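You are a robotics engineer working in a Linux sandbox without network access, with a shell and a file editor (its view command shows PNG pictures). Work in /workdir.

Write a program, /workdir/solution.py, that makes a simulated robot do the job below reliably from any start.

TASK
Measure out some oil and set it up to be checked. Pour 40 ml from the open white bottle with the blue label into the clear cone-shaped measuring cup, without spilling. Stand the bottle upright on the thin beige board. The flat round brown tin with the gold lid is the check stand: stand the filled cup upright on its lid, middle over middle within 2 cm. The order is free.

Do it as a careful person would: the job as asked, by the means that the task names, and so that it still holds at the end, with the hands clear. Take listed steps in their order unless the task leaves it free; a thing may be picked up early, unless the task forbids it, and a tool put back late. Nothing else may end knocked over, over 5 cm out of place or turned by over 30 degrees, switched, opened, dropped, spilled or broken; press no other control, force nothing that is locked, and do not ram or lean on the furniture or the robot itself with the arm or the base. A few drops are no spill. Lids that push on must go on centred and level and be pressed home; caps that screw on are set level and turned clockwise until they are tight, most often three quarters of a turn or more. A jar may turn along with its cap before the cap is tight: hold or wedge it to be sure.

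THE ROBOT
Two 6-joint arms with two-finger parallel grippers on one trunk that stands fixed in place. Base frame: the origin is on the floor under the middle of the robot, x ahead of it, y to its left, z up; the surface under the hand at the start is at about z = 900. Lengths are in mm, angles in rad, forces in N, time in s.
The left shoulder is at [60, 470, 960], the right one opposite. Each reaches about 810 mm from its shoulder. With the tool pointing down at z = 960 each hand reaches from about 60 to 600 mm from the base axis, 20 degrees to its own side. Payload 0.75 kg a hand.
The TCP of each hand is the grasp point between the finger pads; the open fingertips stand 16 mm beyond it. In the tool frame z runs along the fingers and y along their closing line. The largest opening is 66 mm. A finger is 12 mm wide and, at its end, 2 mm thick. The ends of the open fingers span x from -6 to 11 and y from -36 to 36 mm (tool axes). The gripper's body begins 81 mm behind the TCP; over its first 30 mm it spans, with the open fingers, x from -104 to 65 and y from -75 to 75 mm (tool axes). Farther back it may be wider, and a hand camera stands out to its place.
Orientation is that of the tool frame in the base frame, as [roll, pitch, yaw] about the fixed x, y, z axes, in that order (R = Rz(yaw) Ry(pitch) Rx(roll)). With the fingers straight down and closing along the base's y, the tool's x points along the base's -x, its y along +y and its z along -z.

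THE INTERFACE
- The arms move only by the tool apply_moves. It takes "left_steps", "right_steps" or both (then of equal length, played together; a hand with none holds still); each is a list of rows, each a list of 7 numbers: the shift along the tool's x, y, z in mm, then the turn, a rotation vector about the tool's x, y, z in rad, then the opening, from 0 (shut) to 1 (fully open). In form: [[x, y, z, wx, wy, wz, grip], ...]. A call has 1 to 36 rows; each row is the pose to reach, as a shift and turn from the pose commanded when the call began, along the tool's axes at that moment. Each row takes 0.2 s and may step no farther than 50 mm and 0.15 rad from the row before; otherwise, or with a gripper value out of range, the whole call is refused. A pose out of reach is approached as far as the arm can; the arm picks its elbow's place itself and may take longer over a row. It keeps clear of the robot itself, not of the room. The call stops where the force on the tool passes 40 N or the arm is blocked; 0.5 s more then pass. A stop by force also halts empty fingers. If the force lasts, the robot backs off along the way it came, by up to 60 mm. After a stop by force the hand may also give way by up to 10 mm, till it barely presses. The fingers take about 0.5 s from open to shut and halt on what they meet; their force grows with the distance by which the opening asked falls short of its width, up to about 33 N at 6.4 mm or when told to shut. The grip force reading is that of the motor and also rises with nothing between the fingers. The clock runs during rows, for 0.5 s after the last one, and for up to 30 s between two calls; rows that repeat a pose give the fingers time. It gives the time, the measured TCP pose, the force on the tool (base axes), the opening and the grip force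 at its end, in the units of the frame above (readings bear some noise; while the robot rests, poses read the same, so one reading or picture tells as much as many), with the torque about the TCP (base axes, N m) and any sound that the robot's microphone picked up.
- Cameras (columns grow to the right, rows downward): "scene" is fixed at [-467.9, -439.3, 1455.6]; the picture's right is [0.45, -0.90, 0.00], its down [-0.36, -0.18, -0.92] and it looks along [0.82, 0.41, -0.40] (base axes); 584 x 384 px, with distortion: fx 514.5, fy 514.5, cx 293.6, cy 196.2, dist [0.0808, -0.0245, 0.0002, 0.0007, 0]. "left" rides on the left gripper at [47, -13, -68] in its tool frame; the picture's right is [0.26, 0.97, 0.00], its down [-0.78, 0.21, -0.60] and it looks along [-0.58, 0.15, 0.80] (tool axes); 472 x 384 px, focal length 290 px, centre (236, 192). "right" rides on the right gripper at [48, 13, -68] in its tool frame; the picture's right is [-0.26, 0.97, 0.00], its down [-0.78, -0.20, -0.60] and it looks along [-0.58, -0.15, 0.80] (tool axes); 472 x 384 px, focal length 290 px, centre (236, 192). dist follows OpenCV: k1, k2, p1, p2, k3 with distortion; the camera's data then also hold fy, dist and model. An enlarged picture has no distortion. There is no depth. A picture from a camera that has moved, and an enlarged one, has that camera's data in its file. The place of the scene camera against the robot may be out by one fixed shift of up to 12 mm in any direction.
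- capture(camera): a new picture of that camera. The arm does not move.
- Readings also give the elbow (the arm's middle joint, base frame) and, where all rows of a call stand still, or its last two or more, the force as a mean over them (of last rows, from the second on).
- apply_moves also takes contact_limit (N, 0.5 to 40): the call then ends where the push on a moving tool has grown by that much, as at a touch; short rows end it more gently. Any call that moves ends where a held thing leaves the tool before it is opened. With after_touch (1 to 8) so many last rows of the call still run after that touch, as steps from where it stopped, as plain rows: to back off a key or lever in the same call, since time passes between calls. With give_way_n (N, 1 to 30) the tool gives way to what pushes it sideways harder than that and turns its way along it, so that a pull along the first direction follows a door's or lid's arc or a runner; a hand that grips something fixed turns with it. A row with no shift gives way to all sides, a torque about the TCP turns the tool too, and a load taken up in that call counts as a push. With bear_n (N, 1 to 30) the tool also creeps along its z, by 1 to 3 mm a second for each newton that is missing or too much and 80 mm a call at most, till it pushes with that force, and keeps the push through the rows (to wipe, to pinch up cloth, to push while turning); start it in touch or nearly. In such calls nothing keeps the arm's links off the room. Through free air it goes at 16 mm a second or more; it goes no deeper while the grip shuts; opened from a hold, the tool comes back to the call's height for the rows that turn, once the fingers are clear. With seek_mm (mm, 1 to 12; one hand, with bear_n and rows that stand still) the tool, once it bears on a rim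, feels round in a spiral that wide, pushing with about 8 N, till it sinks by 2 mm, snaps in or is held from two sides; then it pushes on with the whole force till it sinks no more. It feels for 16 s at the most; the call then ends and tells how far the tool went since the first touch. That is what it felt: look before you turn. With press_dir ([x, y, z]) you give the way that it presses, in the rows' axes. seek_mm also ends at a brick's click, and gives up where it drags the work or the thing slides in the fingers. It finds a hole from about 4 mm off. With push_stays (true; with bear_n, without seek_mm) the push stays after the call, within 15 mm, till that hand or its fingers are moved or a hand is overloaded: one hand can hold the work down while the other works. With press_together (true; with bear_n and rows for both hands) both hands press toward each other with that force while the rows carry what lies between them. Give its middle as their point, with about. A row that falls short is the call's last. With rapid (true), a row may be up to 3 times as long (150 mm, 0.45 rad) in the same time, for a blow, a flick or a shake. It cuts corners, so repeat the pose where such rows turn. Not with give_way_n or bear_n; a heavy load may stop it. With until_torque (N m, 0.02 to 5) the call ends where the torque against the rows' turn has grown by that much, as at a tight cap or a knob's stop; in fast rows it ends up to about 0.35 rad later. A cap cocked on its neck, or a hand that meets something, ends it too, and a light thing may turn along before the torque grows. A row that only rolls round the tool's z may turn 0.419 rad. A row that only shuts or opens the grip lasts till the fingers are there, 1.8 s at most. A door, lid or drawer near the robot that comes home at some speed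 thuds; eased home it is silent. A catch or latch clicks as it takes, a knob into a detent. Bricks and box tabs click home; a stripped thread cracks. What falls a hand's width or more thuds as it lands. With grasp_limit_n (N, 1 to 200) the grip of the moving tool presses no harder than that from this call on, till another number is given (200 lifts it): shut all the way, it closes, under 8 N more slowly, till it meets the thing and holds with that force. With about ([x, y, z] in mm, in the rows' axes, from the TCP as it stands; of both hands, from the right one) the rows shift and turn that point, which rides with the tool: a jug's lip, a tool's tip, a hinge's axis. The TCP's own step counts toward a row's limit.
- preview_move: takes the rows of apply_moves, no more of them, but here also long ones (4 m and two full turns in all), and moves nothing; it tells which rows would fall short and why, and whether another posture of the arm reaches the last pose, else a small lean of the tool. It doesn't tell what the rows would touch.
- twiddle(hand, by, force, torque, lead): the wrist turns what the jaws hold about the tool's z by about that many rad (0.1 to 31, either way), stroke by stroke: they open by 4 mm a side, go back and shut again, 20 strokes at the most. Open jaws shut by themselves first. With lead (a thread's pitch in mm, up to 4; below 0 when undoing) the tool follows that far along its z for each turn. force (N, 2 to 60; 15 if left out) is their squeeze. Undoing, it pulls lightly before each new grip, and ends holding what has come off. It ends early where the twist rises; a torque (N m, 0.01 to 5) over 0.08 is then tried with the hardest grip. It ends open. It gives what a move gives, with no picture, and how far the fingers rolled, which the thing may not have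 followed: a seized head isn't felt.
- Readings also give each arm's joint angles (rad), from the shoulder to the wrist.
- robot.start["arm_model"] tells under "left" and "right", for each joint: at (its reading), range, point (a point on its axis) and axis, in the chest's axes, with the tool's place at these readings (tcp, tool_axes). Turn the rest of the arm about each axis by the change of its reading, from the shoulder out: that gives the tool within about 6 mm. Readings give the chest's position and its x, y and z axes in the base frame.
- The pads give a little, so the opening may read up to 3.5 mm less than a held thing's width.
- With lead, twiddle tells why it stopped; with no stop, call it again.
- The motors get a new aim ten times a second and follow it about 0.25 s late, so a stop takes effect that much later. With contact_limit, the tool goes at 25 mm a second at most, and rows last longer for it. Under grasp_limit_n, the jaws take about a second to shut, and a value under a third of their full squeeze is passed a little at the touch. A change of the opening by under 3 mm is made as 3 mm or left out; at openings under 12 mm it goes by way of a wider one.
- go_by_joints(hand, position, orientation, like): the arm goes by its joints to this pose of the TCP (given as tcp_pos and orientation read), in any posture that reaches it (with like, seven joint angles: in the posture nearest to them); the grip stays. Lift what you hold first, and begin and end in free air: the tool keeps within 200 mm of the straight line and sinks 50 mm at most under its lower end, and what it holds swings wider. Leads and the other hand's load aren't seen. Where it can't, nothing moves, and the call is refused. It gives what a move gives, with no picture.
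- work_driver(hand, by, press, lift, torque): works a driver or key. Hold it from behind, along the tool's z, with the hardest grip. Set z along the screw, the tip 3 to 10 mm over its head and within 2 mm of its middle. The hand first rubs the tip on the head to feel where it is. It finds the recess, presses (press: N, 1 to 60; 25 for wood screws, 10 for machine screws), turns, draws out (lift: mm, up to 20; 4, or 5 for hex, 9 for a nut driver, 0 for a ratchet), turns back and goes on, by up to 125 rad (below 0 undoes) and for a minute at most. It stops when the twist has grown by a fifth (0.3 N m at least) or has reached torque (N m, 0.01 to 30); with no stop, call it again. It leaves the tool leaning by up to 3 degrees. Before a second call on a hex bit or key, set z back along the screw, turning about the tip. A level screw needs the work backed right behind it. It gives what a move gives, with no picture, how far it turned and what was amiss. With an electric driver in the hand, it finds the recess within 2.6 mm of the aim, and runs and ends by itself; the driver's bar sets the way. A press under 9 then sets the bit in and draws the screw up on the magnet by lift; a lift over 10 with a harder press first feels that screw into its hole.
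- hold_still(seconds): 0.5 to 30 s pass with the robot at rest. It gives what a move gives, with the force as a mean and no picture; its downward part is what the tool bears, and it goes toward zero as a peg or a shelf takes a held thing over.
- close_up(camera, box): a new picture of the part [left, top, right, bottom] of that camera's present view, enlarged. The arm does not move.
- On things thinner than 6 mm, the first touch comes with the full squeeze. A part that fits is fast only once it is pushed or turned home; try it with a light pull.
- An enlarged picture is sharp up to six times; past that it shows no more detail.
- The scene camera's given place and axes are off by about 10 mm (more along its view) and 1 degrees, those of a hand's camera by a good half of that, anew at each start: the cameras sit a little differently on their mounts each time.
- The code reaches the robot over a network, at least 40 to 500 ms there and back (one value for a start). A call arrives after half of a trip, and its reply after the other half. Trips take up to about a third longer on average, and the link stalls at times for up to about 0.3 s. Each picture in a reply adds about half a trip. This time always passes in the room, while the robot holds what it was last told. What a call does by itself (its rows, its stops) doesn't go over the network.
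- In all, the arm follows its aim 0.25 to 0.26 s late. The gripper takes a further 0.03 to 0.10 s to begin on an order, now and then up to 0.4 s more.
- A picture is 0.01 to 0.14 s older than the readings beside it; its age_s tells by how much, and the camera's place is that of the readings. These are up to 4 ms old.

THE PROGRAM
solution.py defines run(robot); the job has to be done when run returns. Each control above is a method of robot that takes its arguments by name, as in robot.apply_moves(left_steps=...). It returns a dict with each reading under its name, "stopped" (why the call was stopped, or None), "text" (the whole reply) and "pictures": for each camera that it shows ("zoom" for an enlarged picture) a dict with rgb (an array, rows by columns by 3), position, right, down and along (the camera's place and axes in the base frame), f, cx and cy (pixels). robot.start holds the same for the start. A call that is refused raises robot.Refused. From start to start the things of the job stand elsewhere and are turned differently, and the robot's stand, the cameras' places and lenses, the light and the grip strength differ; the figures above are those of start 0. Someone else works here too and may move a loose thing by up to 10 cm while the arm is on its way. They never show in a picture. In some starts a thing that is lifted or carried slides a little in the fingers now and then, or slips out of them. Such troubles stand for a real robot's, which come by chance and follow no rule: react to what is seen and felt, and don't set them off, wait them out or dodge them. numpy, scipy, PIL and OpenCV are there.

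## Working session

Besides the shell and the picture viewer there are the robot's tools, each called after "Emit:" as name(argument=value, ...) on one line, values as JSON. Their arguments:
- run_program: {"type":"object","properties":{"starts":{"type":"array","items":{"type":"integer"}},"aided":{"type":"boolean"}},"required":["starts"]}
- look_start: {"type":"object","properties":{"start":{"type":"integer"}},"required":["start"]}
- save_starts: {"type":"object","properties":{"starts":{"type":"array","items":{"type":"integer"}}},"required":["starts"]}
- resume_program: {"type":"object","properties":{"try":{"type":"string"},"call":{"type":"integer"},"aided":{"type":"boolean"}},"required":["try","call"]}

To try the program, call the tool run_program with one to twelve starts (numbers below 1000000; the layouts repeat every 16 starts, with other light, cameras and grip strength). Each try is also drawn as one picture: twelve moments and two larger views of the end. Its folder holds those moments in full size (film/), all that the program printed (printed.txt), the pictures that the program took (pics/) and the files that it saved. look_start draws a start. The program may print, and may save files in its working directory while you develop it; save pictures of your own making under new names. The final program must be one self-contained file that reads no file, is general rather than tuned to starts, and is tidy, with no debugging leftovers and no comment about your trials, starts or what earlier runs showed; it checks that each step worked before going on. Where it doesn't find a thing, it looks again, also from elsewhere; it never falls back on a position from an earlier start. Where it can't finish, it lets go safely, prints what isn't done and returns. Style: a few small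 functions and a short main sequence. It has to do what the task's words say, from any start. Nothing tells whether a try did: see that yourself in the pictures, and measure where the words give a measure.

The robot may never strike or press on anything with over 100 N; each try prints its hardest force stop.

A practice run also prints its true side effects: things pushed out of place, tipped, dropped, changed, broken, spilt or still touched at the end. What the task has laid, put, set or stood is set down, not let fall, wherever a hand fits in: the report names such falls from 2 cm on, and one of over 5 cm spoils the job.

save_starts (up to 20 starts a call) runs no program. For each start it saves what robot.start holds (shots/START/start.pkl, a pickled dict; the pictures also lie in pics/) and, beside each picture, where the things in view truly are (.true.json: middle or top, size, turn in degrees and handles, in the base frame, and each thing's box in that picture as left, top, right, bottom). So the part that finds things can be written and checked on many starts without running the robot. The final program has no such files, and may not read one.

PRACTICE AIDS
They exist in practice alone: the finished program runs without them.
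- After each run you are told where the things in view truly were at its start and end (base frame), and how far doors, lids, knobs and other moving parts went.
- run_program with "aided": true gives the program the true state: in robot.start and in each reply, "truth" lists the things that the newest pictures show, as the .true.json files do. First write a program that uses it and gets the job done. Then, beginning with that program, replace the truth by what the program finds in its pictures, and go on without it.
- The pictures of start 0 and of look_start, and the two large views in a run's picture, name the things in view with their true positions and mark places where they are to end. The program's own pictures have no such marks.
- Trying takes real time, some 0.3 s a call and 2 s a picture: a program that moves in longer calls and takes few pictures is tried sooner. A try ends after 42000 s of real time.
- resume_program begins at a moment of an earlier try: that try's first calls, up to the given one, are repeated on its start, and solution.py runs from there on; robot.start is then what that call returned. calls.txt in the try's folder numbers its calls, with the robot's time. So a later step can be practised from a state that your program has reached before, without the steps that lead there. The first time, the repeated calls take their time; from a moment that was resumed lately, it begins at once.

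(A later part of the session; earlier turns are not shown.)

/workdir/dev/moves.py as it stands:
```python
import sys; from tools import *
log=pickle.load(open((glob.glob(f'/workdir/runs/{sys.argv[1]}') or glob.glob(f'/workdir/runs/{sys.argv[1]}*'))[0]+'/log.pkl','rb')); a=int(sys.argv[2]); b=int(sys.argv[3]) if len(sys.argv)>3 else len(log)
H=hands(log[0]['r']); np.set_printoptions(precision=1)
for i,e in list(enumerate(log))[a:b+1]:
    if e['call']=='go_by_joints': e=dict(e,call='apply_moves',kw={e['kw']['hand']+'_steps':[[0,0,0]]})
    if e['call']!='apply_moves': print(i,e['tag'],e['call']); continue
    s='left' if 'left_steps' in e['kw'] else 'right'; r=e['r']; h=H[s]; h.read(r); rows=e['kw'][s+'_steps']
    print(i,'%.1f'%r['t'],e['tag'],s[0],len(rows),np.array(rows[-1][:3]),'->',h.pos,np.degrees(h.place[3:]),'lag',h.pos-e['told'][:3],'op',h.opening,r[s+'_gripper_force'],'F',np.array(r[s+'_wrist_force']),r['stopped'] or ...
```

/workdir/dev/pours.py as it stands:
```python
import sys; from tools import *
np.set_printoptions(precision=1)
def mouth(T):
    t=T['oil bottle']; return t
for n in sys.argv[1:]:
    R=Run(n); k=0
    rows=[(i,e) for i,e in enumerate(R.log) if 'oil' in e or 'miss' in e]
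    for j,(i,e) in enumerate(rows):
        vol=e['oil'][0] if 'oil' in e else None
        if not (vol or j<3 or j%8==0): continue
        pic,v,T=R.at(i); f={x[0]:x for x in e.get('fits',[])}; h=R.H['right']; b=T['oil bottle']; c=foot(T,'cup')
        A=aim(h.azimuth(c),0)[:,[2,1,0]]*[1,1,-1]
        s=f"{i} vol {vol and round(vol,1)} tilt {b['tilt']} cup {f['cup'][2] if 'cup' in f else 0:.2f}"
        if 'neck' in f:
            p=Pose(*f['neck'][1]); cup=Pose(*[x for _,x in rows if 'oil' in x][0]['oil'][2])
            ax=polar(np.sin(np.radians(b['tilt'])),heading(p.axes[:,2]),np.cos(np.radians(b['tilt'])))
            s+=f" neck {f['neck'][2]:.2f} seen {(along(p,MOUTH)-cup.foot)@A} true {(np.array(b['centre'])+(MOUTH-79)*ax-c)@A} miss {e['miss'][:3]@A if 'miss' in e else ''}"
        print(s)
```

```bash
cd /workdir/dev; python pours.py 024_start10 | cut -c1-150 | tail -22; echo; python pours.py 024_start26 | cut -c1-150 | head -12;  python moves.py 024_start26 137 147 | cut -c1-150
```

```text
104 vol None tilt 39 cup 0.00 neck 0.77 seen [ -24.4 -112.6  178.5] true [ -24.8 -104.3  186.3] miss [ 0.5  5.6 12.4]
106 vol None tilt 45 cup 0.00 neck 0.77 seen [ -5.6 -51.8 168.9] true [ -4.6 -43.8 173. ] miss [-1.3  0.6 -3.5]
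108 vol 0.0 tilt 45 cup 0.00 neck 0.81 seen [  6.1 -20.6 166.3] true [  7.5 -13.6 169. ] miss [-0.4 -1.8 -1.1]
120 vol 0.0 tilt 51 cup 0.00 neck 0.83 seen [  6.7 -13.8 160.4] true [  7.9  -8.5 162.2] miss [-2.1 -4.1 -0.5]
136 vol 0.0 tilt 59 cup 0.00 neck 0.83 seen [  6.4 -11.4 154.9] true [  7.9  -6.1 156.6] miss [-3.1 -1.6 -2.5]
152 vol 0.0 tilt 66 cup 0.00 neck 0.84 seen [  4.9  -5.4 145.7] true [  6.6  -2.5 147.5] miss [-3.  -3.8 -1.1]
168 vol 0.0 tilt 74 cup 0.00 neck 0.83 seen [  3.   -3.  135.3] true [  5.4  -0.5 136.7] miss [-2.6 -3.4  0.5]
184 vol 0.0 tilt 82 cup 0.00 neck 0.81 seen [  1.4  -2.  126. ] true [  4.3   0.8 128.4] miss [-2.5 -2.9  0.9]
200 vol 6.8 tilt 89 cup 0.00 neck 0.88 seen [ -0.3  -1.7 117.6] true [  2.6   1.9 120.3] miss [-2.8 -3.4  1.2]
202 vol 9.3 tilt 89 cup 0.00 neck 0.88 seen [ -0.4  -1.8 117.6] true [  2.3   1.8 120.3] miss [-2.7 -3.3  1.3]
204 vol 12.6 tilt 89 cup 0.00 neck 0.89 seen [ -0.5  -1.6 117.3] true [  2.5   1.9 120.3] miss [-2.6 -3.6  1.3]
206 vol 14.1 tilt 90 cup 0.00 neck 0.88 seen [ -0.4  -2.7 116.6] true [  1.8   1.2 119. ] miss [-2.6 -2.4  1.7]
208 vol 19.0 tilt 90 cup 0.00 neck 0.88 seen [ -0.7  -1.7 116. ] true [  2.    1.8 119. ] miss [-2.8 -3.5  1.6]
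210 vol 22.4 tilt 90 cup 0.00 neck 0.88 seen [ -0.6  -2.  116. ] true [  2.2   1.8 119. ] miss [-2.6 -3.2  1.5]
212 vol 26.3 tilt 90 cup 0.00 neck 0.86 seen [ -0.5  -2.  116. ] true [  2.4   1.8 119. ] miss [-2.7 -3.2  1.5]
214 vol 29.0 tilt 90 cup 0.00 neck 0.88 seen [ -0.6  -2.7 115.6] true [  1.8   1.2 119. ] miss [-2.6 -2.5  1.6]
216 vol 31.0 tilt 91 cup 0.00
219 vol 28.5 tilt 86 cup 0.00 neck 0.81 seen [  0.7  -1.9 121.5] true [  3.1   1.2 123.2] miss [-2.7 -3.1  1.4]
223 vol 19.5 tilt 85 cup 0.00 neck 0.81 seen [  0.5  -1.9 121.1] true [  2.9   1.1 124.5] miss [-2.7 -3.2  2. ]
227 vol 22.0 tilt 86 cup 0.00 neck 0.84 seen [  0.5  -1.7 120.4] true [  2.8   1.2 123.2] miss [-2.9 -3.4  1.5]
231 vol 26.1 tilt 87 cup 0.00 neck 0.81 seen [  0.6  -1.6 120.1] true [  3.    1.3 121.9] miss [-2.9 -3.4  1.5]
235 vol 50.1 tilt 87 cup 0.00

96 vol None tilt 40 cup 0.00 neck 0.77 seen [ -25.8 -110.5  182. ] true [ -23.6 -107.   186.5] miss [0.2 4.1 6.4]
99 vol None tilt 44 cup 0.00 neck 0.78 seen [ -5.1 -51.1 171.1] true [ -3.1 -48.2 174. ] miss [-0.2  3.1 -3.8]
101 vol 0.0 tilt 44 cup 0.00 neck 0.86 seen [  6.7 -20.4 171.8] true [  9.4 -18.7 173. ] miss [-0.9 -0.4 -3.3]
113 vol 0.0 tilt 50 cup 0.00 neck 0.83 seen [  7.5 -15.1 167.8] true [  9.5 -13.4 168.2] miss [-3.  -1.5 -4.8]
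129 vol 0.0 tilt 58 cup 0.00 neck 0.94 seen [  5.5  -7.9 157.8] true [  7.8  -8.  157.7] miss [-2.7 -3.8 -3. ]
267 vol None tilt 45 cup 0.00 neck 0.80 seen [ -8.9 -59.2 165.7] true [ -4.8 -55.  159. ] miss [-2.2  0.5 -1.5]
283 vol 0.0 tilt 51 cup 0.00 neck 0.86 seen [  3.5 -24.9 159. ] true [  6.9 -22.3 152.2] miss [-4.  -1.7 -1.4]
299 vol 0.0 tilt 58 cup 0.00 neck 0.95 seen [  1.6 -18.9 148.7] true [  5.7 -19.1 141.7] miss [-3.4 -3.2  1.3]
315 vol 0.0 tilt 66 cup 0.00 neck 0.88 seen [  0.  -14.5 139.8] true [  4.4 -14.8 133.5] miss [-3.5 -4.2  1.4]
331 vol 0.0 tilt 74 cup 0.00 neck 0.83 seen [ -1.9 -13.  131.2] true [  2.8 -12.1 124.7] miss [-3.5 -3.2  0.3]
347 vol 0.0 tilt 81 cup 0.00 neck 0.81 seen [ -3.9 -12.1 122.5] true [  1.6 -11.  116.7] miss [-3.2 -3.1  0. ]
363 vol 6.3 tilt 89 cup 0.00 neck 0.91 seen [ -5.8 -13.3 114.1] true [ -0.5 -10.3 109.3] miss [-2.9 -2.6 -0.3]
137 measure_out/pour/trickle close_up
138 169.2 measure_out/pour/trickle/steer r 1 [0. 0. 0.] -> [ 503.   -53.1 1018.7] [ 14.4 -64.5] lag [ -0.7  -0.3 -14.1] op 54.9 29.5 F [-2.8 -1.6  1.7
139 measure_out/pour/trickle close_up
140 170.9 measure_out/pour/trickle/steer r 1 [9.2 0.3 0.7] -> [ 507.5  -57.  1020.4] [ 13.8 -65.3] lag [-1.7  1.9 -8.1] op 54.9 29.8 F [4.2 3.1 5.8]  
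141 measure_out/pour/trickle close_up
142 173.8 measure_out/pour r 6 [0. 0. 0.] -> [ 508.3  -58.6 1019.2] [ 13.8 -39.8] lag [-0.9  0.3 -9.3] op 54.9 29.2 F [1.  3.2 4. ]  
143 176.8 measure_out/pour/go r 11 [ 52.6 -56.  -30.8] -> [ 537.9 -133.2 1003.3] [16.   1.7] lag [ -0.2   3.2 -27.7] op 54.9 29.7 F [14.9 11.  -5.2]  
144 178.1 measure_out/pour/go r 2 [-17.5  -1.2  -6.3] -> [ 537.8 -136.3 1021. ] [14.3  3. ] lag [  0.4   2.9 -28.5] op 54.9 29.2 F [10.2  8.6 -6.8]  
145 179.2 let_go/release/squeeze l 1 [0. 0. 0.] -> [ 347.4  105.2 1098.3] [62.5 -0.7] lag [  0.8  -0.8 -10.7] op 66.0 0.1 F [ 0.3 -1.6 -1.8]  
146 181.7 let_go/release/go l 8 [ 56.4   0.6 -52.9] -> [ 304.   161.  1117.2] [62.4 -0.6] lag [  3.8  -3.9 -10.6] op 66.0 0.1 F [  9.4 -11.8   6.6]  
147 183.0 let_go/release/go l 2 [-16.   -0.2 -28.7] -> [ 300.7  165.  1149.6] [62.4 -0.7] lag [  0.5   0.1 -11. ] op 66.0 0.0 F [ -3.7   6.  -11.1]  
```

```bash
cd /workdir; ls; ls dev dev/parts; wc -l dev/parts/*
```

```text
dev
pics
runs
shots
solution.py
start0
dev:
30_cup_old.py
base.py
build.sh
capchk.py
cupchk.py
cupdet.py
cupeval.py
cupfit.py
cupx.pkl
det.sh
e1.py
e10.py
e2.py
e3.py
e4.py
e5.py
e6.py
e7.py
e8.py
e9.py
e_sing.py
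fingerfit.py
fingerfit2.py
flow.py
forces.py
grid.py
holds.py
low.py
m0.png
m1.png
m2.png
m3.png
missvar.py
montage.py
mounts.pkl
moves.py
oils.py
oilseq.py
oilset.pkl
oilset.py
oilvar.py
oilworst.py
ov.py
parts
parts_020
pours.py
shares.py
show.py
sol.py
sol_016.py
spy.py
t.py
t1.py
t2.py
takes.py
tools.py
v.png
v2.png

dev/parts:
10_vision.py
20_things.py
30_cup.py
40_hand.py
50_job.py
  152 dev/parts/10_vision.py
   90 dev/parts/20_things.py
  115 dev/parts/30_cup.py
  176 dev/parts/40_hand.py
  331 dev/parts/50_job.py
  864 total
```

```bash
cd /workdir/dev; cat parts/10_vision.py parts/20_things.py
```

```text
"""Pour 40 ml of oil into the measuring cup, stand the bottle on the board and the cup on the tin.

The right hand handles the bottle. The left hand's camera watches the pour; then that hand carries the cup.
Things are found by matching their known shapes in the hands' pictures. Lengths are in mm, angles in rad.
"""
from collections import namedtuple
from contextlib import suppress

import cv2
import numpy as np
from scipy.ndimage import maximum_filter
from scipy.optimize import least_squares
from scipy.spatial.transform import Rotation

BENCH = 900.0
UP = np.array([0.0, 0.0, 1.0])
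FLAT = np.array([1.0, 1.0, 0.0])

Pose = namedtuple("Pose", "foot axes")


class Trouble(Exception):
    """A step did not work out."""


# ---------------------------------------------------------------- geometry

def turn(vector):
    return Rotation.from_rotvec(vector).as_matrix()


def length(v):
    return np.linalg.norm(v, axis=-1)


def unit(v):
    return v / length(v)[..., None]


def heading(v):
    return np.arctan2(v[..., 1], v[..., 0])


def polar(radius, angle, z=0.0):
    return np.stack(np.broadcast_arrays(radius * np.cos(angle), radius * np.sin(angle), z), axis=-1)


def line(a, b, n):
    return np.linspace(a, b, n + 1, axis=-2)


def arc(radius, z, first, last, n=16):
    return polar(radius, np.linspace(first, last, n + 1, axis=-1), z)


def grid(*axes):
    return np.stack(np.meshgrid(*axes, indexing="ij"), axis=-1).reshape(-1, len(axes)).astype(float)


def steps(reach, step):
    return np.arange(-reach, reach + step / 2, step)


def facing(eye, radius):
    """The angles between which the eye sees an upright cylinder's wall."""
    half = np.arccos(np.minimum(radius / length(eye[..., :2]), 1))
    return heading(eye) - half, heading(eye) + half


# ---------------------------------------------------------------- pictures

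class View:
    """A picture with its camera. What the fingers hide reads as NaN."""

    def __init__(self, picture, eye, axes, hidden=(), balance=1.0):
        self.eye, self.axes, self.f = eye, axes, picture["f"]
        self.centre = np.array([picture["cx"], picture["cy"]])
        self.rgb = rgb = cv2.GaussianBlur(np.float32(picture["rgb"] * balance), (0, 0), 0.7)
        mask = np.zeros(rgb.shape[:2], np.uint8)
        for polygon in hidden:
            cv2.fillPoly(mask, [np.int32(self.project(polygon))], 1)
        self.shown = cv2.dilate(mask, np.ones((5, 5), np.uint8)) == 0
        self.light = np.log(rgb.mean(axis=2) + 10)
        red, green, blue = np.log(np.moveaxis(rgb, 2, 0) + 25)
        self.warm, self.red, self.yellow = red - blue, red - green, green - blue

    def project(self, points):
        q = (points - self.eye) @ self.axes.T
        return self.centre + self.f * q[..., :2] / np.maximum(q[..., 2:], 1.0)

    def scale(self, point):
        """Pixels to the mm at this point."""
        return self.f / max((point - self.eye) @ self.axes[2], 30.0)

    def sample(self, channel, pixels):
        image = np.where(self.shown, channel, np.nan).astype(np.float32)
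        rows = np.float32(pixels - 0.5).reshape(-1, *pixels.shape[-2:])
        values = [cv2.remap(image, part, None, cv2.INTER_LINEAR, borderValue=np.nan)
                  for part in np.array_split(rows, 1 + len(rows) // 30000)]
        return np.concatenate(values).reshape(pixels.shape[:-1])

    def excess(self, channel, points):
        """The mean of the channel over the first half of the points, less that over the second half."""
        on, off = np.split(self.sample(channel, self.project(points)), 2, axis=-1)
        return np.nan_to_num(on - off).mean(axis=-1)

    def trace(self, curves):
        """Middles of the curves' segments in the picture, and their normals (to the left of the way)."""
        ends = [self.project(curve) for curve in curves]
        middle = np.concatenate([e[..., 1:, :] + e[..., :-1, :] for e in ends], axis=-2) / 2
        way = unit(np.concatenate([np.diff(e, axis=-2) for e in ends], axis=-2) + 1e-9)
        return middle, way[..., ::-1] * [1, -1]

    def contrast(self, channels, curves, gap, strong):
        """From -1 to 1: how clearly each curve's channel is higher on its left, gap pixels to each side."""
        rises = []
        for channel, curve in zip(channels, curves):
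            middle, normal = self.trace([curve])
            rises.append(self.sample(channel, middle + gap * normal) - self.sample(channel, middle - gap * normal))
        return np.clip(np.nan_to_num(np.concatenate(rises, axis=-1)) / strong, -1, 1).mean(axis=-1)

    def edges(self, channel, curve, reach):
        """The steepest rise across each segment of the curve, within reach: where it is, and how high."""
        middle, normal = self.trace([curve])
        offsets = steps(np.ceil(reach) + 1.5, 0.5)
        profile = self.sample(channel, middle[:, None] + normal[:, None] * offsets[:, None])
        rise = np.nan_to_num(profile[:, 6:] - profile[:, :-6])
        offsets, top = offsets[3:-3], rise.max(axis=1)
        near = np.abs(offsets - offsets[rise.argmax(axis=1), None]) <= 1.5
        crest = np.maximum(rise - 0.5 * top[:, None], 0) * near + 1e-9
        return middle + normal * (crest @ offsets / crest.sum(axis=1))[:, None], top


def fit_edges(view, channels, outline, spread, strong, reach, close=1.5):
    """Bend the curves outline(x) onto edges that have their channel's higher value on the left.

    x starts at zero and is held there by spread. Returns x and the share of the outline in view that lies on an edge."""
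    x = np.zeros(len(spread))
    for span in np.maximum(reach * np.array([1, 0.6, 0.3, 0.1]), 2):
        found = [view.edges(channel, curve, span) for channel, curve in zip(channels, outline(x))]
        edge, rise = map(np.concatenate, zip(*found))
        weight, normal = np.clip(rise / strong, 0, 1), view.trace(outline(x))[1]

        def misses(x):
            return ((view.trace(outline(x))[0] - edge) * normal).sum(axis=1)

        def residuals(x):
            return np.r_[weight * np.arcsinh(2 * misses(x)), x / spread]

        x = least_squares(residuals, x, x_scale=spread, max_nfev=10).x
    in_view = np.isfinite(view.sample(view.light, view.trace(outline(x))[0]))
    return x, np.mean((weight > 0.5) & (np.abs(misses(x)) < close)) / max(in_view.mean(), 0.6)


# ---------------------------------------------------------------- things with a coloured outline
# An outline is given in the thing's own frame, for an eye at a given place, with the warmer colour on its left.

Shape = namedtuple("Shape", "name outline channels middle size step strong sure turns", defaults=[1])

MOUTH, RING = 154.0, 137.0
TOPS = {"tin": 28.0, "board": 6.0}
OIL_FLOOR, OIL_MARK = 1.0, 17.7


def drum(eye, radii, low, high, n, over_top):
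    """An upright cone, anticlockwise; its upper edge is the far one (over_top) or the near one."""
    first, last = facing(eye, radii[0])
    foot, top = arc(radii[0], low, first, last), arc(radii[1], high, last, first + 2 * np.pi * over_top)
    return [foot, line(foot[..., -1, :], top[..., 0, :], n), top, line(top[..., -1, :], foot[..., 0, :], n)]


def label_outline(eye):
    return [curve[..., ::-1, :] for curve in drum(eye, (30.0, 30.0), 27.0, 90.5, 12, over_top=False)]


def neck_outline(eye):
    """The yellow ring under the neck, and the dark opening."""
    front = heading(eye)
    return [arc(15.45, RING, front, front + 2 * np.pi, 32), arc(11.15, MOUTH, front + 2 * np.pi, front, 32)]


def tin_outline(eye):
    return drum(eye, (50.0, 50.0), 0.0, TOPS["tin"], 7, over_top=True)


def board_outline(eye):
    corners = np.array([[70, -45, 0], [70, 45, 0], [-70, 45, 0], [-70, -45, 0]])
    sides = [(line(a, b, 12), (a + b) / 2) for a, b in zip(corners, np.roll(corners, -1, axis=0))]
    return [side + TOPS["board"] * UP * ((eye - middle) @ middle < 0)[..., None, None] for side, middle in sides]


def oil_radius(z):
    return 25.9 + 0.072 * z


def oil_outline(eye, level=OIL_MARK):
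    """The oil's outline, and the near edge of its surface, below which it looks redder."""
    first, last = facing(eye, 26)
    return [*drum(eye, (oil_radius(OIL_FLOOR), oil_radius(level)), OIL_FLOOR, level, 4, over_top=True),
            arc(oil_radius(level), level, last - 0.3, first + 0.3, 28)]


BOTTLE = Shape("bottle", label_outline, ["warm"] * 4, middle=65, size=170, step=6, strong=0.2, sure=0.72)
NECK = Shape("neck", neck_outline, ["yellow", "light"], middle=MOUTH, size=100, step=2.5, strong=0.2, sure=0.6)
TIN = Shape("tin", tin_outline, ["warm"] * 4, middle=20, size=190, step=6, strong=0.3, sure=0.65)
BOARD = Shape("board", board_outline, ["warm"] * 4, middle=0, size=230, step=7, strong=0.18, sure=0.7, turns=18)
OIL = Shape("cup", oil_outline, ["red", "red", "yellow", "red", "red"], middle=15, size=130, step=4, strong=0.1, sure=0.56)


def along(pose, height):
    return pose.foot + height * pose.axes[:, 2]


def drawn(view, outline, pose, *more):
    """The outline in the base frame; pose.foot may hold many places."""
    eye = (view.eye - pose.foot) @ pose.axes
    return [pose.foot[..., None, :] + curve @ pose.axes.T for curve in outline(eye, *more)]


def nudged(pose, x, middle):
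    """The pose shifted by x[:3] and turned by x[3:6] about the thing's middle."""
    axes = turn(x[3:6]) @ pose.axes
    return Pose(pose.foot + x[:3] + middle * (pose.axes[:, 2] - axes[:, 2]), axes)


def match(view, shape, poses, lean=0.03):
    """The best of these poses, fitted to the picture's edges, and the share of its outline that is seen."""
    channels = [getattr(view, name) for name in shape.channels]
    scale = view.scale(along(poses[0], shape.middle).mean(axis=0))
    gap = 0.8 * shape.step * scale
    scores = np.array([view.contrast(channels, drawn(view, shape.outline, pose), gap, shape.strong) for pose in poses])
    which, where = np.unravel_index(scores.argmax(), scores.shape)
    pose = Pose(poses[which].foot[where], poses[which].axes)
    x, share = fit_edges(view, channels, lambda x: drawn(view, shape.outline, nudged(pose, x, shape.middle)),
                         np.array([15, 15, 15, lean, lean, 0.1]), shape.strong, 1.5 * gap, max(1.5, 0.9 * scale))
    return nudged(pose, x, shape.middle), share


def match_standing(view, shape, near, reach):
    """The same for a thing that stands upright within reach of a point."""
    feet = near + grid(steps(reach, shape.step), steps(reach, shape.step), [0])
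    return match(view, shape, [Pose(feet, turn(UP * np.pi * k / shape.turns)) for k in range(shape.turns)])
```

```bash
cd /workdir/dev; cat parts/30_cup.py parts/40_hand.py
```

```text
# ---------------------------------------------------------------- the clear cup and its oil

CUP = Shape("cup", None, None, middle=38, size=115, step=None, strong=None, sure=0.6)
TICKS = np.array([11.8, 21.9, 31.6, 40.6, 49.3, 57.6, 65.6])  # heights of 25, 50 ... 175 ml


def cup_radius(z):
    return 27.7 + 0.0707 * z


def cup_marks():
    """Points on the ticks and then between them; the same for the three number tags."""
    angles, heights = np.r_[grid([-0.61, -0.44, -0.26], TICKS), grid([-0.09], TICKS[1::2])].T
    ticks = [polar(cup_radius(heights + above), angles, heights + above) for above in (0, 4.4)]
    along, heights, side = grid([3, 6, 9, 12], TICKS[1::2], [-1, 1]).T
    tags = [np.c_[cup_radius(heights) + 0.4, along, heights + side * away] for away in (0.8, 7)]
    return np.vstack(ticks), np.vstack(tags)


def cup_outline(eye, inward):
    """Points along the cup's two sides and then round its foot, this far inside its outline."""
    first, last = facing(eye, 30)
    z = np.linspace(6, 72, 12)
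    sides = [polar(cup_radius(z) - inward, angle[..., None], z) for angle in (first, last)]
    return np.concatenate([*sides, arc(cup_radius(0) - inward, inward / 2, first + 0.3, last - 0.3, 15)], axis=-2)


def cup_cues(view, scale):
    """Maps of thin dark lines, of print and of wider dark bands, each from 0 to 1."""
    def cue(image, kind, size, strong):
        disk = cv2.getStructuringElement(cv2.MORPH_ELLIPSE, (int(size) // 2 * 2 + 1,) * 2)
        return np.minimum(cv2.morphologyEx(image, kind, disk) / strong, 1)

    return (cue(view.light, cv2.MORPH_BLACKHAT, max(2.6 * scale, 5), 0.2),
            cue(view.light, cv2.MORPH_GRADIENT, max(2 * scale, 3), 0.5),
            cue(cv2.GaussianBlur(view.light, (0, 0), 0.6 * scale), cv2.MORPH_BLACKHAT, 8 * scale, 0.08))


def climb(score, starts, spread):
    """Improve each start by ever smaller trial steps. Returns the best one and its score."""
    draw = np.random.default_rng(0).normal
    for shrink in 0.75 ** np.arange(10):
        trials = starts[:, None] + shrink * np.r_[[0 * spread[0]], draw(size=(120, len(spread))) @ spread]
        scores = score(trials.reshape(-1, len(spread))).reshape(len(starts), -1)
        starts = trials[np.arange(len(starts)), scores.argmax(axis=1)]
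    return starts[scores.max(axis=1).argmax()], scores.max()


def match_cup(view, near, reach, yaws=np.radians(np.arange(0, 360, 10))):
    """The pose that best explains ticks, tags and sides within reach of a point, and how well it does (about 1 if clearly)."""
    middle = CUP.middle * UP
    ray = near + middle - view.eye
    across = polar(1, heading(ray) + np.pi / 2)
    lines, lettering, bands = cup_cues(view, view.scale(near + middle))
    ticks, tags = cup_marks()

    def marks(at, axes):
        return (view.excess(lines, at[:, None] + (ticks - middle) @ axes)
                + view.excess(lettering, at[:, None] + (tags - middle) @ axes))

    def glass(at, axes):
        outside, band, inside = (view.project(at[:, None] + (cup_outline(view.eye - at, inward) - middle) @ axes)
                                 for inward in (-3, 2.2, 8))
        dark = view.sample(bands, band) - (view.sample(bands, outside) + view.sample(bands, inside)) / 2
        shade = (view.sample(view.light, outside) - view.sample(view.light, inside)) / 0.09
        return np.nan_to_num(dark[:, :24]).mean(axis=1) + np.nan_to_num(2 * shade / (1 + shade ** 4) ** 0.75 / 1.2).mean(axis=1)

    def score(x):
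        lean = turn(x[:, 3:] * FLAT).swapaxes(1, 2)
        doubt = ((x[:, 2] - near[2] - CUP.middle) / 9) ** 2 + (length(x[:, 3:5]) / 0.04) ** 2
        return marks(x[:, :3], turn(-x[:, 3:] * UP) @ lean) + glass(x[:, :3], lean) - 0.02 * doubt

    far, wide = steps(reach, 1.4), steps(reach, 2.5)
    spots = near + middle + grid(far, wide, [0]) @ turn(-heading(ray) * UP)
    scores = np.tile(glass(spots, np.eye(3)), (len(yaws), 1))
    likely = np.argsort(-scores[0])[:1500]
    scores[:, likely] += [marks(spots[likely], turn(-yaw * UP)) for yaw in yaws]
    cube = scores.reshape(len(yaws), len(far), len(wide))
    peaks = np.flatnonzero(cube == maximum_filter(cube, 5))
    which, where = np.divmod(peaks[np.argsort(-scores.flat[peaks])[:24]], len(spots))
    spread = np.diag([0, 0, 0, 0.015, 0.015, 0.07])
    spread[:3, :3] = 0.035 * ray, 1.5 * across, np.cross(unit(ray), across)
    x, best = climb(score, np.c_[spots[where], np.outer(yaws[which], UP)], spread)
    axes = turn(x[3:] * FLAT) @ turn(x[3:] * UP)
    return Pose(x[:3] - axes @ middle, axes), best / 2.4


def read_oil(view, cup):
    """The oil's volume in ml."""
    channels, gap = [view.yellow] * 4 + [view.red], 1.2 * view.scale(cup.foot)
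    tries = grid(steps(4.5, 1.5), steps(5, 1), np.arange(1.5, 36, 0.7))
    feet = cup.foot + tries[:, :2] @ view.axes[:2]
    scores = view.contrast(channels, drawn(view, oil_outline, Pose(feet, cup.axes), tries[:, 2:]), gap, 0.15)
    if scores.max() < 0.25:
        return 0.0
    cup, level = Pose(feet[scores.argmax()], cup.axes), tries[scores.argmax(), 2]
    x, _ = fit_edges(view, channels, lambda x: drawn(view, oil_outline, nudged(cup, x, OIL.middle), level + x[6]),
                     np.array([5, 5, 5, 0.02, 0.02, 0.01, 2]), 0.1, 1.5 * gap)
    return float(np.interp(level + x[6], np.r_[OIL_FLOOR, TICKS], 25 * np.arange(8)))


def cup_detail(view, cup, margin):
    """The fine dark lines in and round the cup, drawn at 0.7 mm to the pixel."""
    across, down = steps(30 + margin, 0.7), steps(42 + margin, 0.7)
    pixels = view.project(along(cup, CUP.middle) + grid(across, down) @ view.axes[:2]).reshape(len(across), -1, 2)
    patch = cv2.GaussianBlur(np.nan_to_num(view.sample(view.light, pixels), nan=4.5), (0, 0), 0.8)
    return np.clip(cv2.medianBlur(patch, 5) - patch, -0.1, 0.1)


def cup_shift(view, earlier, cup):
    """How far across the picture the cup has gone since an earlier view."""
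    likeness = cv2.matchTemplate(cup_detail(view, cup, 35), cup_detail(earlier, cup, 0), cv2.TM_CCOEFF_NORMED)
    return 0.7 * (np.array(cv2.minMaxLoc(likeness)[3][::-1]) - len(likeness) // 2) @ view.axes[:2]


# ---------------------------------------------------------------- the hands
# A place is [x, y, z, pitch, roll]: the fingers always point away from the shoulder, which keeps the wrist calm.

# Outline of an open finger (tool frame): along one edge to the tip, across the tip, back along the other edge.
FINGER = np.array([[17.8, 48.5, -20], [10.6, 32.8, 16], [0.4, 32.7, 16], [-11.7, 35.7, -20]])


def aim(azimuth, pitch, roll=0.0):
    """Tool axes with the fingers along azimuth and pitched down, then rolled about them."""
    z, y = polar(np.cos(pitch), azimuth, -np.sin(pitch)), polar(1, azimuth + np.pi / 2)
    return np.column_stack([np.cross(y, z), y, z]) @ turn(roll * UP)


def camera_pose(picture):
    u, _, v = np.linalg.svd([picture["right"], picture["down"], picture["along"]])
    return np.array(picture["position"], float), u @ v


class Hand:
    def __init__(self, robot, side):
        self.robot, self.side, self.grip, self.skew = robot, side, 1.0, np.eye(3)
        start = robot.start
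        self.shoulder = np.array(start["chest position"]) + start["arm_model"][side]["point"][1]
        self.read(start)
        self.told = self.place
        self.load = self.other = None
        self.whole = start["pictures"][side]
        eye, axes = camera_pose(self.whole)
        self.given_mount = self.mount = (eye - self.pos) @ self.rot, axes @ self.rot
        rgb = self.whole["rgb"] + 5.0
        self.balance = np.median(rgb.mean(axis=2, keepdims=True) / rgb, axis=(0, 1))
        self.calibrate(self.whole)

    def read(self, reply):
        self.pos = np.array(reply[self.side + "_tcp_pos"], float)
        self.read_rot = Rotation.from_euler("xyz", reply[self.side + "_orientation"]).as_matrix()
        self.opening, self.joints = reply[self.side + "_opening"], np.array(reply[self.side + "_joint angles"])

    @property
    def rot(self):
        """The tool's axes: as read, put right by what the camera has seen of upright things."""
        roll = turn(self.place_with(self.read_rot)[4] * UP)
        return self.read_rot @ roll.T @ self.skew @ roll

    @property
    def place(self):
        return self.place_with(self.rot)

    def place_with(self, rot):
        level = aim(self.azimuth(self.pos), 0).T @ rot
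        return np.r_[self.pos, np.arctan2(level[0, 2], level[2, 2]), np.arctan2(level[1, 0], level[1, 1])]

    def level(self, pose):
        """Take a thing that has been seen standing as the vertical. Returns its pose, put right."""
        right = np.cross(pose.axes[:, 2], UP)
        self.skew = self.skew @ turn(right @ self.rot)
        return Pose(self.pos + turn(right) @ (pose.foot - self.pos), turn(right) @ pose.axes)

    def azimuth(self, point):
        return heading(point[:3] - self.shoulder)

    def radius(self, point):
        return length((point[:3] - self.shoulder) * FLAT)

    def axes(self, place):
        return aim(self.azimuth(place), *place[3:])

    def play(self, way, **options):
        """Command these places, one a row."""
        axes = self.axes(self.told)
        rows = [[*((place - self.told)[:3] @ axes), *Rotation.from_matrix(axes.T @ self.axes(place)).as_rotvec(),
                 self.grip] for place in way]
        if not self.arrived(self.robot.apply_moves(**{self.side + "_steps": np.array(rows).tolist()}, **options), way[-1]):
            if self.load:
                raise Trouble(f"the {self.side} arm does not reach")
            self.swing(way[-1])

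    def swing(self, place):
        """Go by the joints, which also takes the wrist through its dead point."""
        orientation = Rotation.from_matrix(self.axes(place)).as_euler("xyz")
        self.arrived(self.robot.go_by_joints(hand=self.side, position=place[:3].tolist(), orientation=orientation.tolist(),
                                             like=(self.joints * [1, 1, 1, 1, 0, 1, 0]).tolist()), place)

    def arrived(self, reply, place):
        """Take in a move's reply. Tells whether the arm could follow to the place."""
        self.read(reply)
        followed = not reply["stopped"] and "out of reach" not in reply["text"]
        self.told = place if followed else self.place_with(self.read_rot)
        if self.load and abs(self.opening - self.load.width) > 6:
            name, self.load = self.load.grasp.shape.name, None
            raise Trouble(f"the {name} has slipped out of the fingers")
        if reply["stopped"]:
            raise Trouble(f"the {self.side} arm {reply['stopped']}")
        return followed

    def shift(self, change, speed=30.0):
        """Change the commanded place along a straight line; speed is in mm a row."""
        goal = self.told + change
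        turns = Rotation.from_matrix([self.axes(place) for place in line(self.told, goal, 20)])
        angle = 20 * (turns[:-1].inv() * turns[1:]).magnitude().max()
        rows = int(np.ceil(max(length(change[:3]) / speed, angle / min(speed / 200, 0.13), 1)))
        for part in np.array_split(line(self.told, goal, rows)[1:], 1 + rows // 37):
            self.play(part)

    def go(self, place, speed=30.0, within=6.0):
        """Move, and make up for what the soft joints leave undone; a miss to the side counts threefold."""
        for _ in range(6):
            self.shift(place - self.place, speed)
            if length((place[:3] - self.pos) @ aim(self.azimuth(place), 0) * [1, 3, 1]) < within:
                return
        if length(place[:3] - self.pos) > within + 25:
            raise Trouble(f"the {self.side} hand does not get to its place")

    def rest(self):
        self.swing(np.r_[self.shoulder[:2] + [250, 0], BENCH + 280, 1.2, 0])

    def squeeze(self, force):
        """Shut the fingers with this force; with none, open them."""
        self.grip = float(not force)
        self.play([self.told], grasp_limit_n=force or 200)

    def backed(self, place, distance):
        """The place this far back on a gentle slope, or as far as the arm folds."""
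        distance = np.clip(self.radius(place) - 205, 0, distance)
        return place + np.r_[polar(-distance, self.azimuth(place), distance / 4), 0, 0]

    def placing(self, point, goal, pitch, roll=0.0):
        """The place at which this point of the tool's frame comes to the goal."""
        place = np.r_[goal, pitch, roll]
        for _ in range(3):
            place[:3] = goal - self.axes(place) @ point
        return place

    def view_of(self, picture):
        """The picture as a View, with the camera's mount as the fingers showed it."""
        eye, axes = camera_pose(picture)
        self.read_rot = axes.T @ self.given_mount[1]
        self.pos = eye - self.read_rot @ self.given_mount[0]
        hidden = [self.pos + polygon @ self.rot.T for polygon in self.fingers if self.grip == 1]
        return View(picture, self.pos + self.rot @ self.mount[0], self.mount[1] @ self.rot.T, hidden, self.balance)

    def look(self, at=None, across=None):
        """A new view; with a point and a size in mm, an enlarged one of that part."""
        if at is None:
            return self.view_of(self.robot.capture(camera=self.side)["pictures"][self.side])
        whole = self.whole
        q = self.mount[1] @ ((at - self.pos) @ self.rot - self.mount[0])
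        size = np.array(whole["rgb"].shape[1::-1], float)
        half = size / 2 * np.clip(across * whole["f"] / max(q[2], 1) / size[1], 0.2, 1)
        middle = np.clip([whole["cx"], whole["cy"]] + whole["f"] * q[:2] / max(q[2], 1), half, size - half)
        box = [int(round(v)) for v in (*(middle - half), *(middle + half))]
        return self.view_of(self.robot.close_up(camera=self.side, box=box)["pictures"]["zoom"])

    def vantage(self, point, away, height):
        """The place from which the camera, this far away and this high, sees a spot just under the fingertips."""
        reach, way = self.radius(point), self.azimuth(point)
        radius = np.clip(reach - away, 120, 455)
        pitch = min(np.arctan2(height, reach - radius) + 0.37, np.pi / 2)
        return self.placing(self.mount[0] * [1, 0, 1], self.shoulder * FLAT + polar(radius, way, BENCH + height), pitch)

    def calibrate(self, picture):
        """Find how the camera really sits on the gripper, from the outline of the open fingers."""
        eye, axes = self.given_mount
        view = View(picture, eye, axes)
        edges = [line(a, b, n) for finger in (FINGER[::-1], FINGER * [1, -1, 1])
                 for a, b, n in zip(finger, finger[1:], (12, 5, 12))]
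        shifts = grid(steps(18, 2), steps(14, 2), steps(15, 5))
        eye_shift = shifts[view.contrast([view.light] * 6, [edge - shifts[:, None] for edge in edges], 4, 0.5).argmax()]
        x, _ = fit_edges(view, [view.light] * 6,
                         lambda x: [(edge - eye - eye_shift - x[:3]) @ turn(x[3:]) + eye for edge in edges],
                         np.array([5, 5, 5, 0.006, 0.006, 0.006]), 0.4, 10)
        self.mount = eye + eye_shift + x[:3], axes @ turn(x[3:]).T
        whole = np.vstack([1.9 * FINGER[0] - 0.9 * FINGER[1], FINGER[1:3], 2.2 * FINGER[3] - 1.2 * FINGER[2], [-20, 70, -50]])
        self.fingers = [whole, whole * [1, -1, 1]]
```

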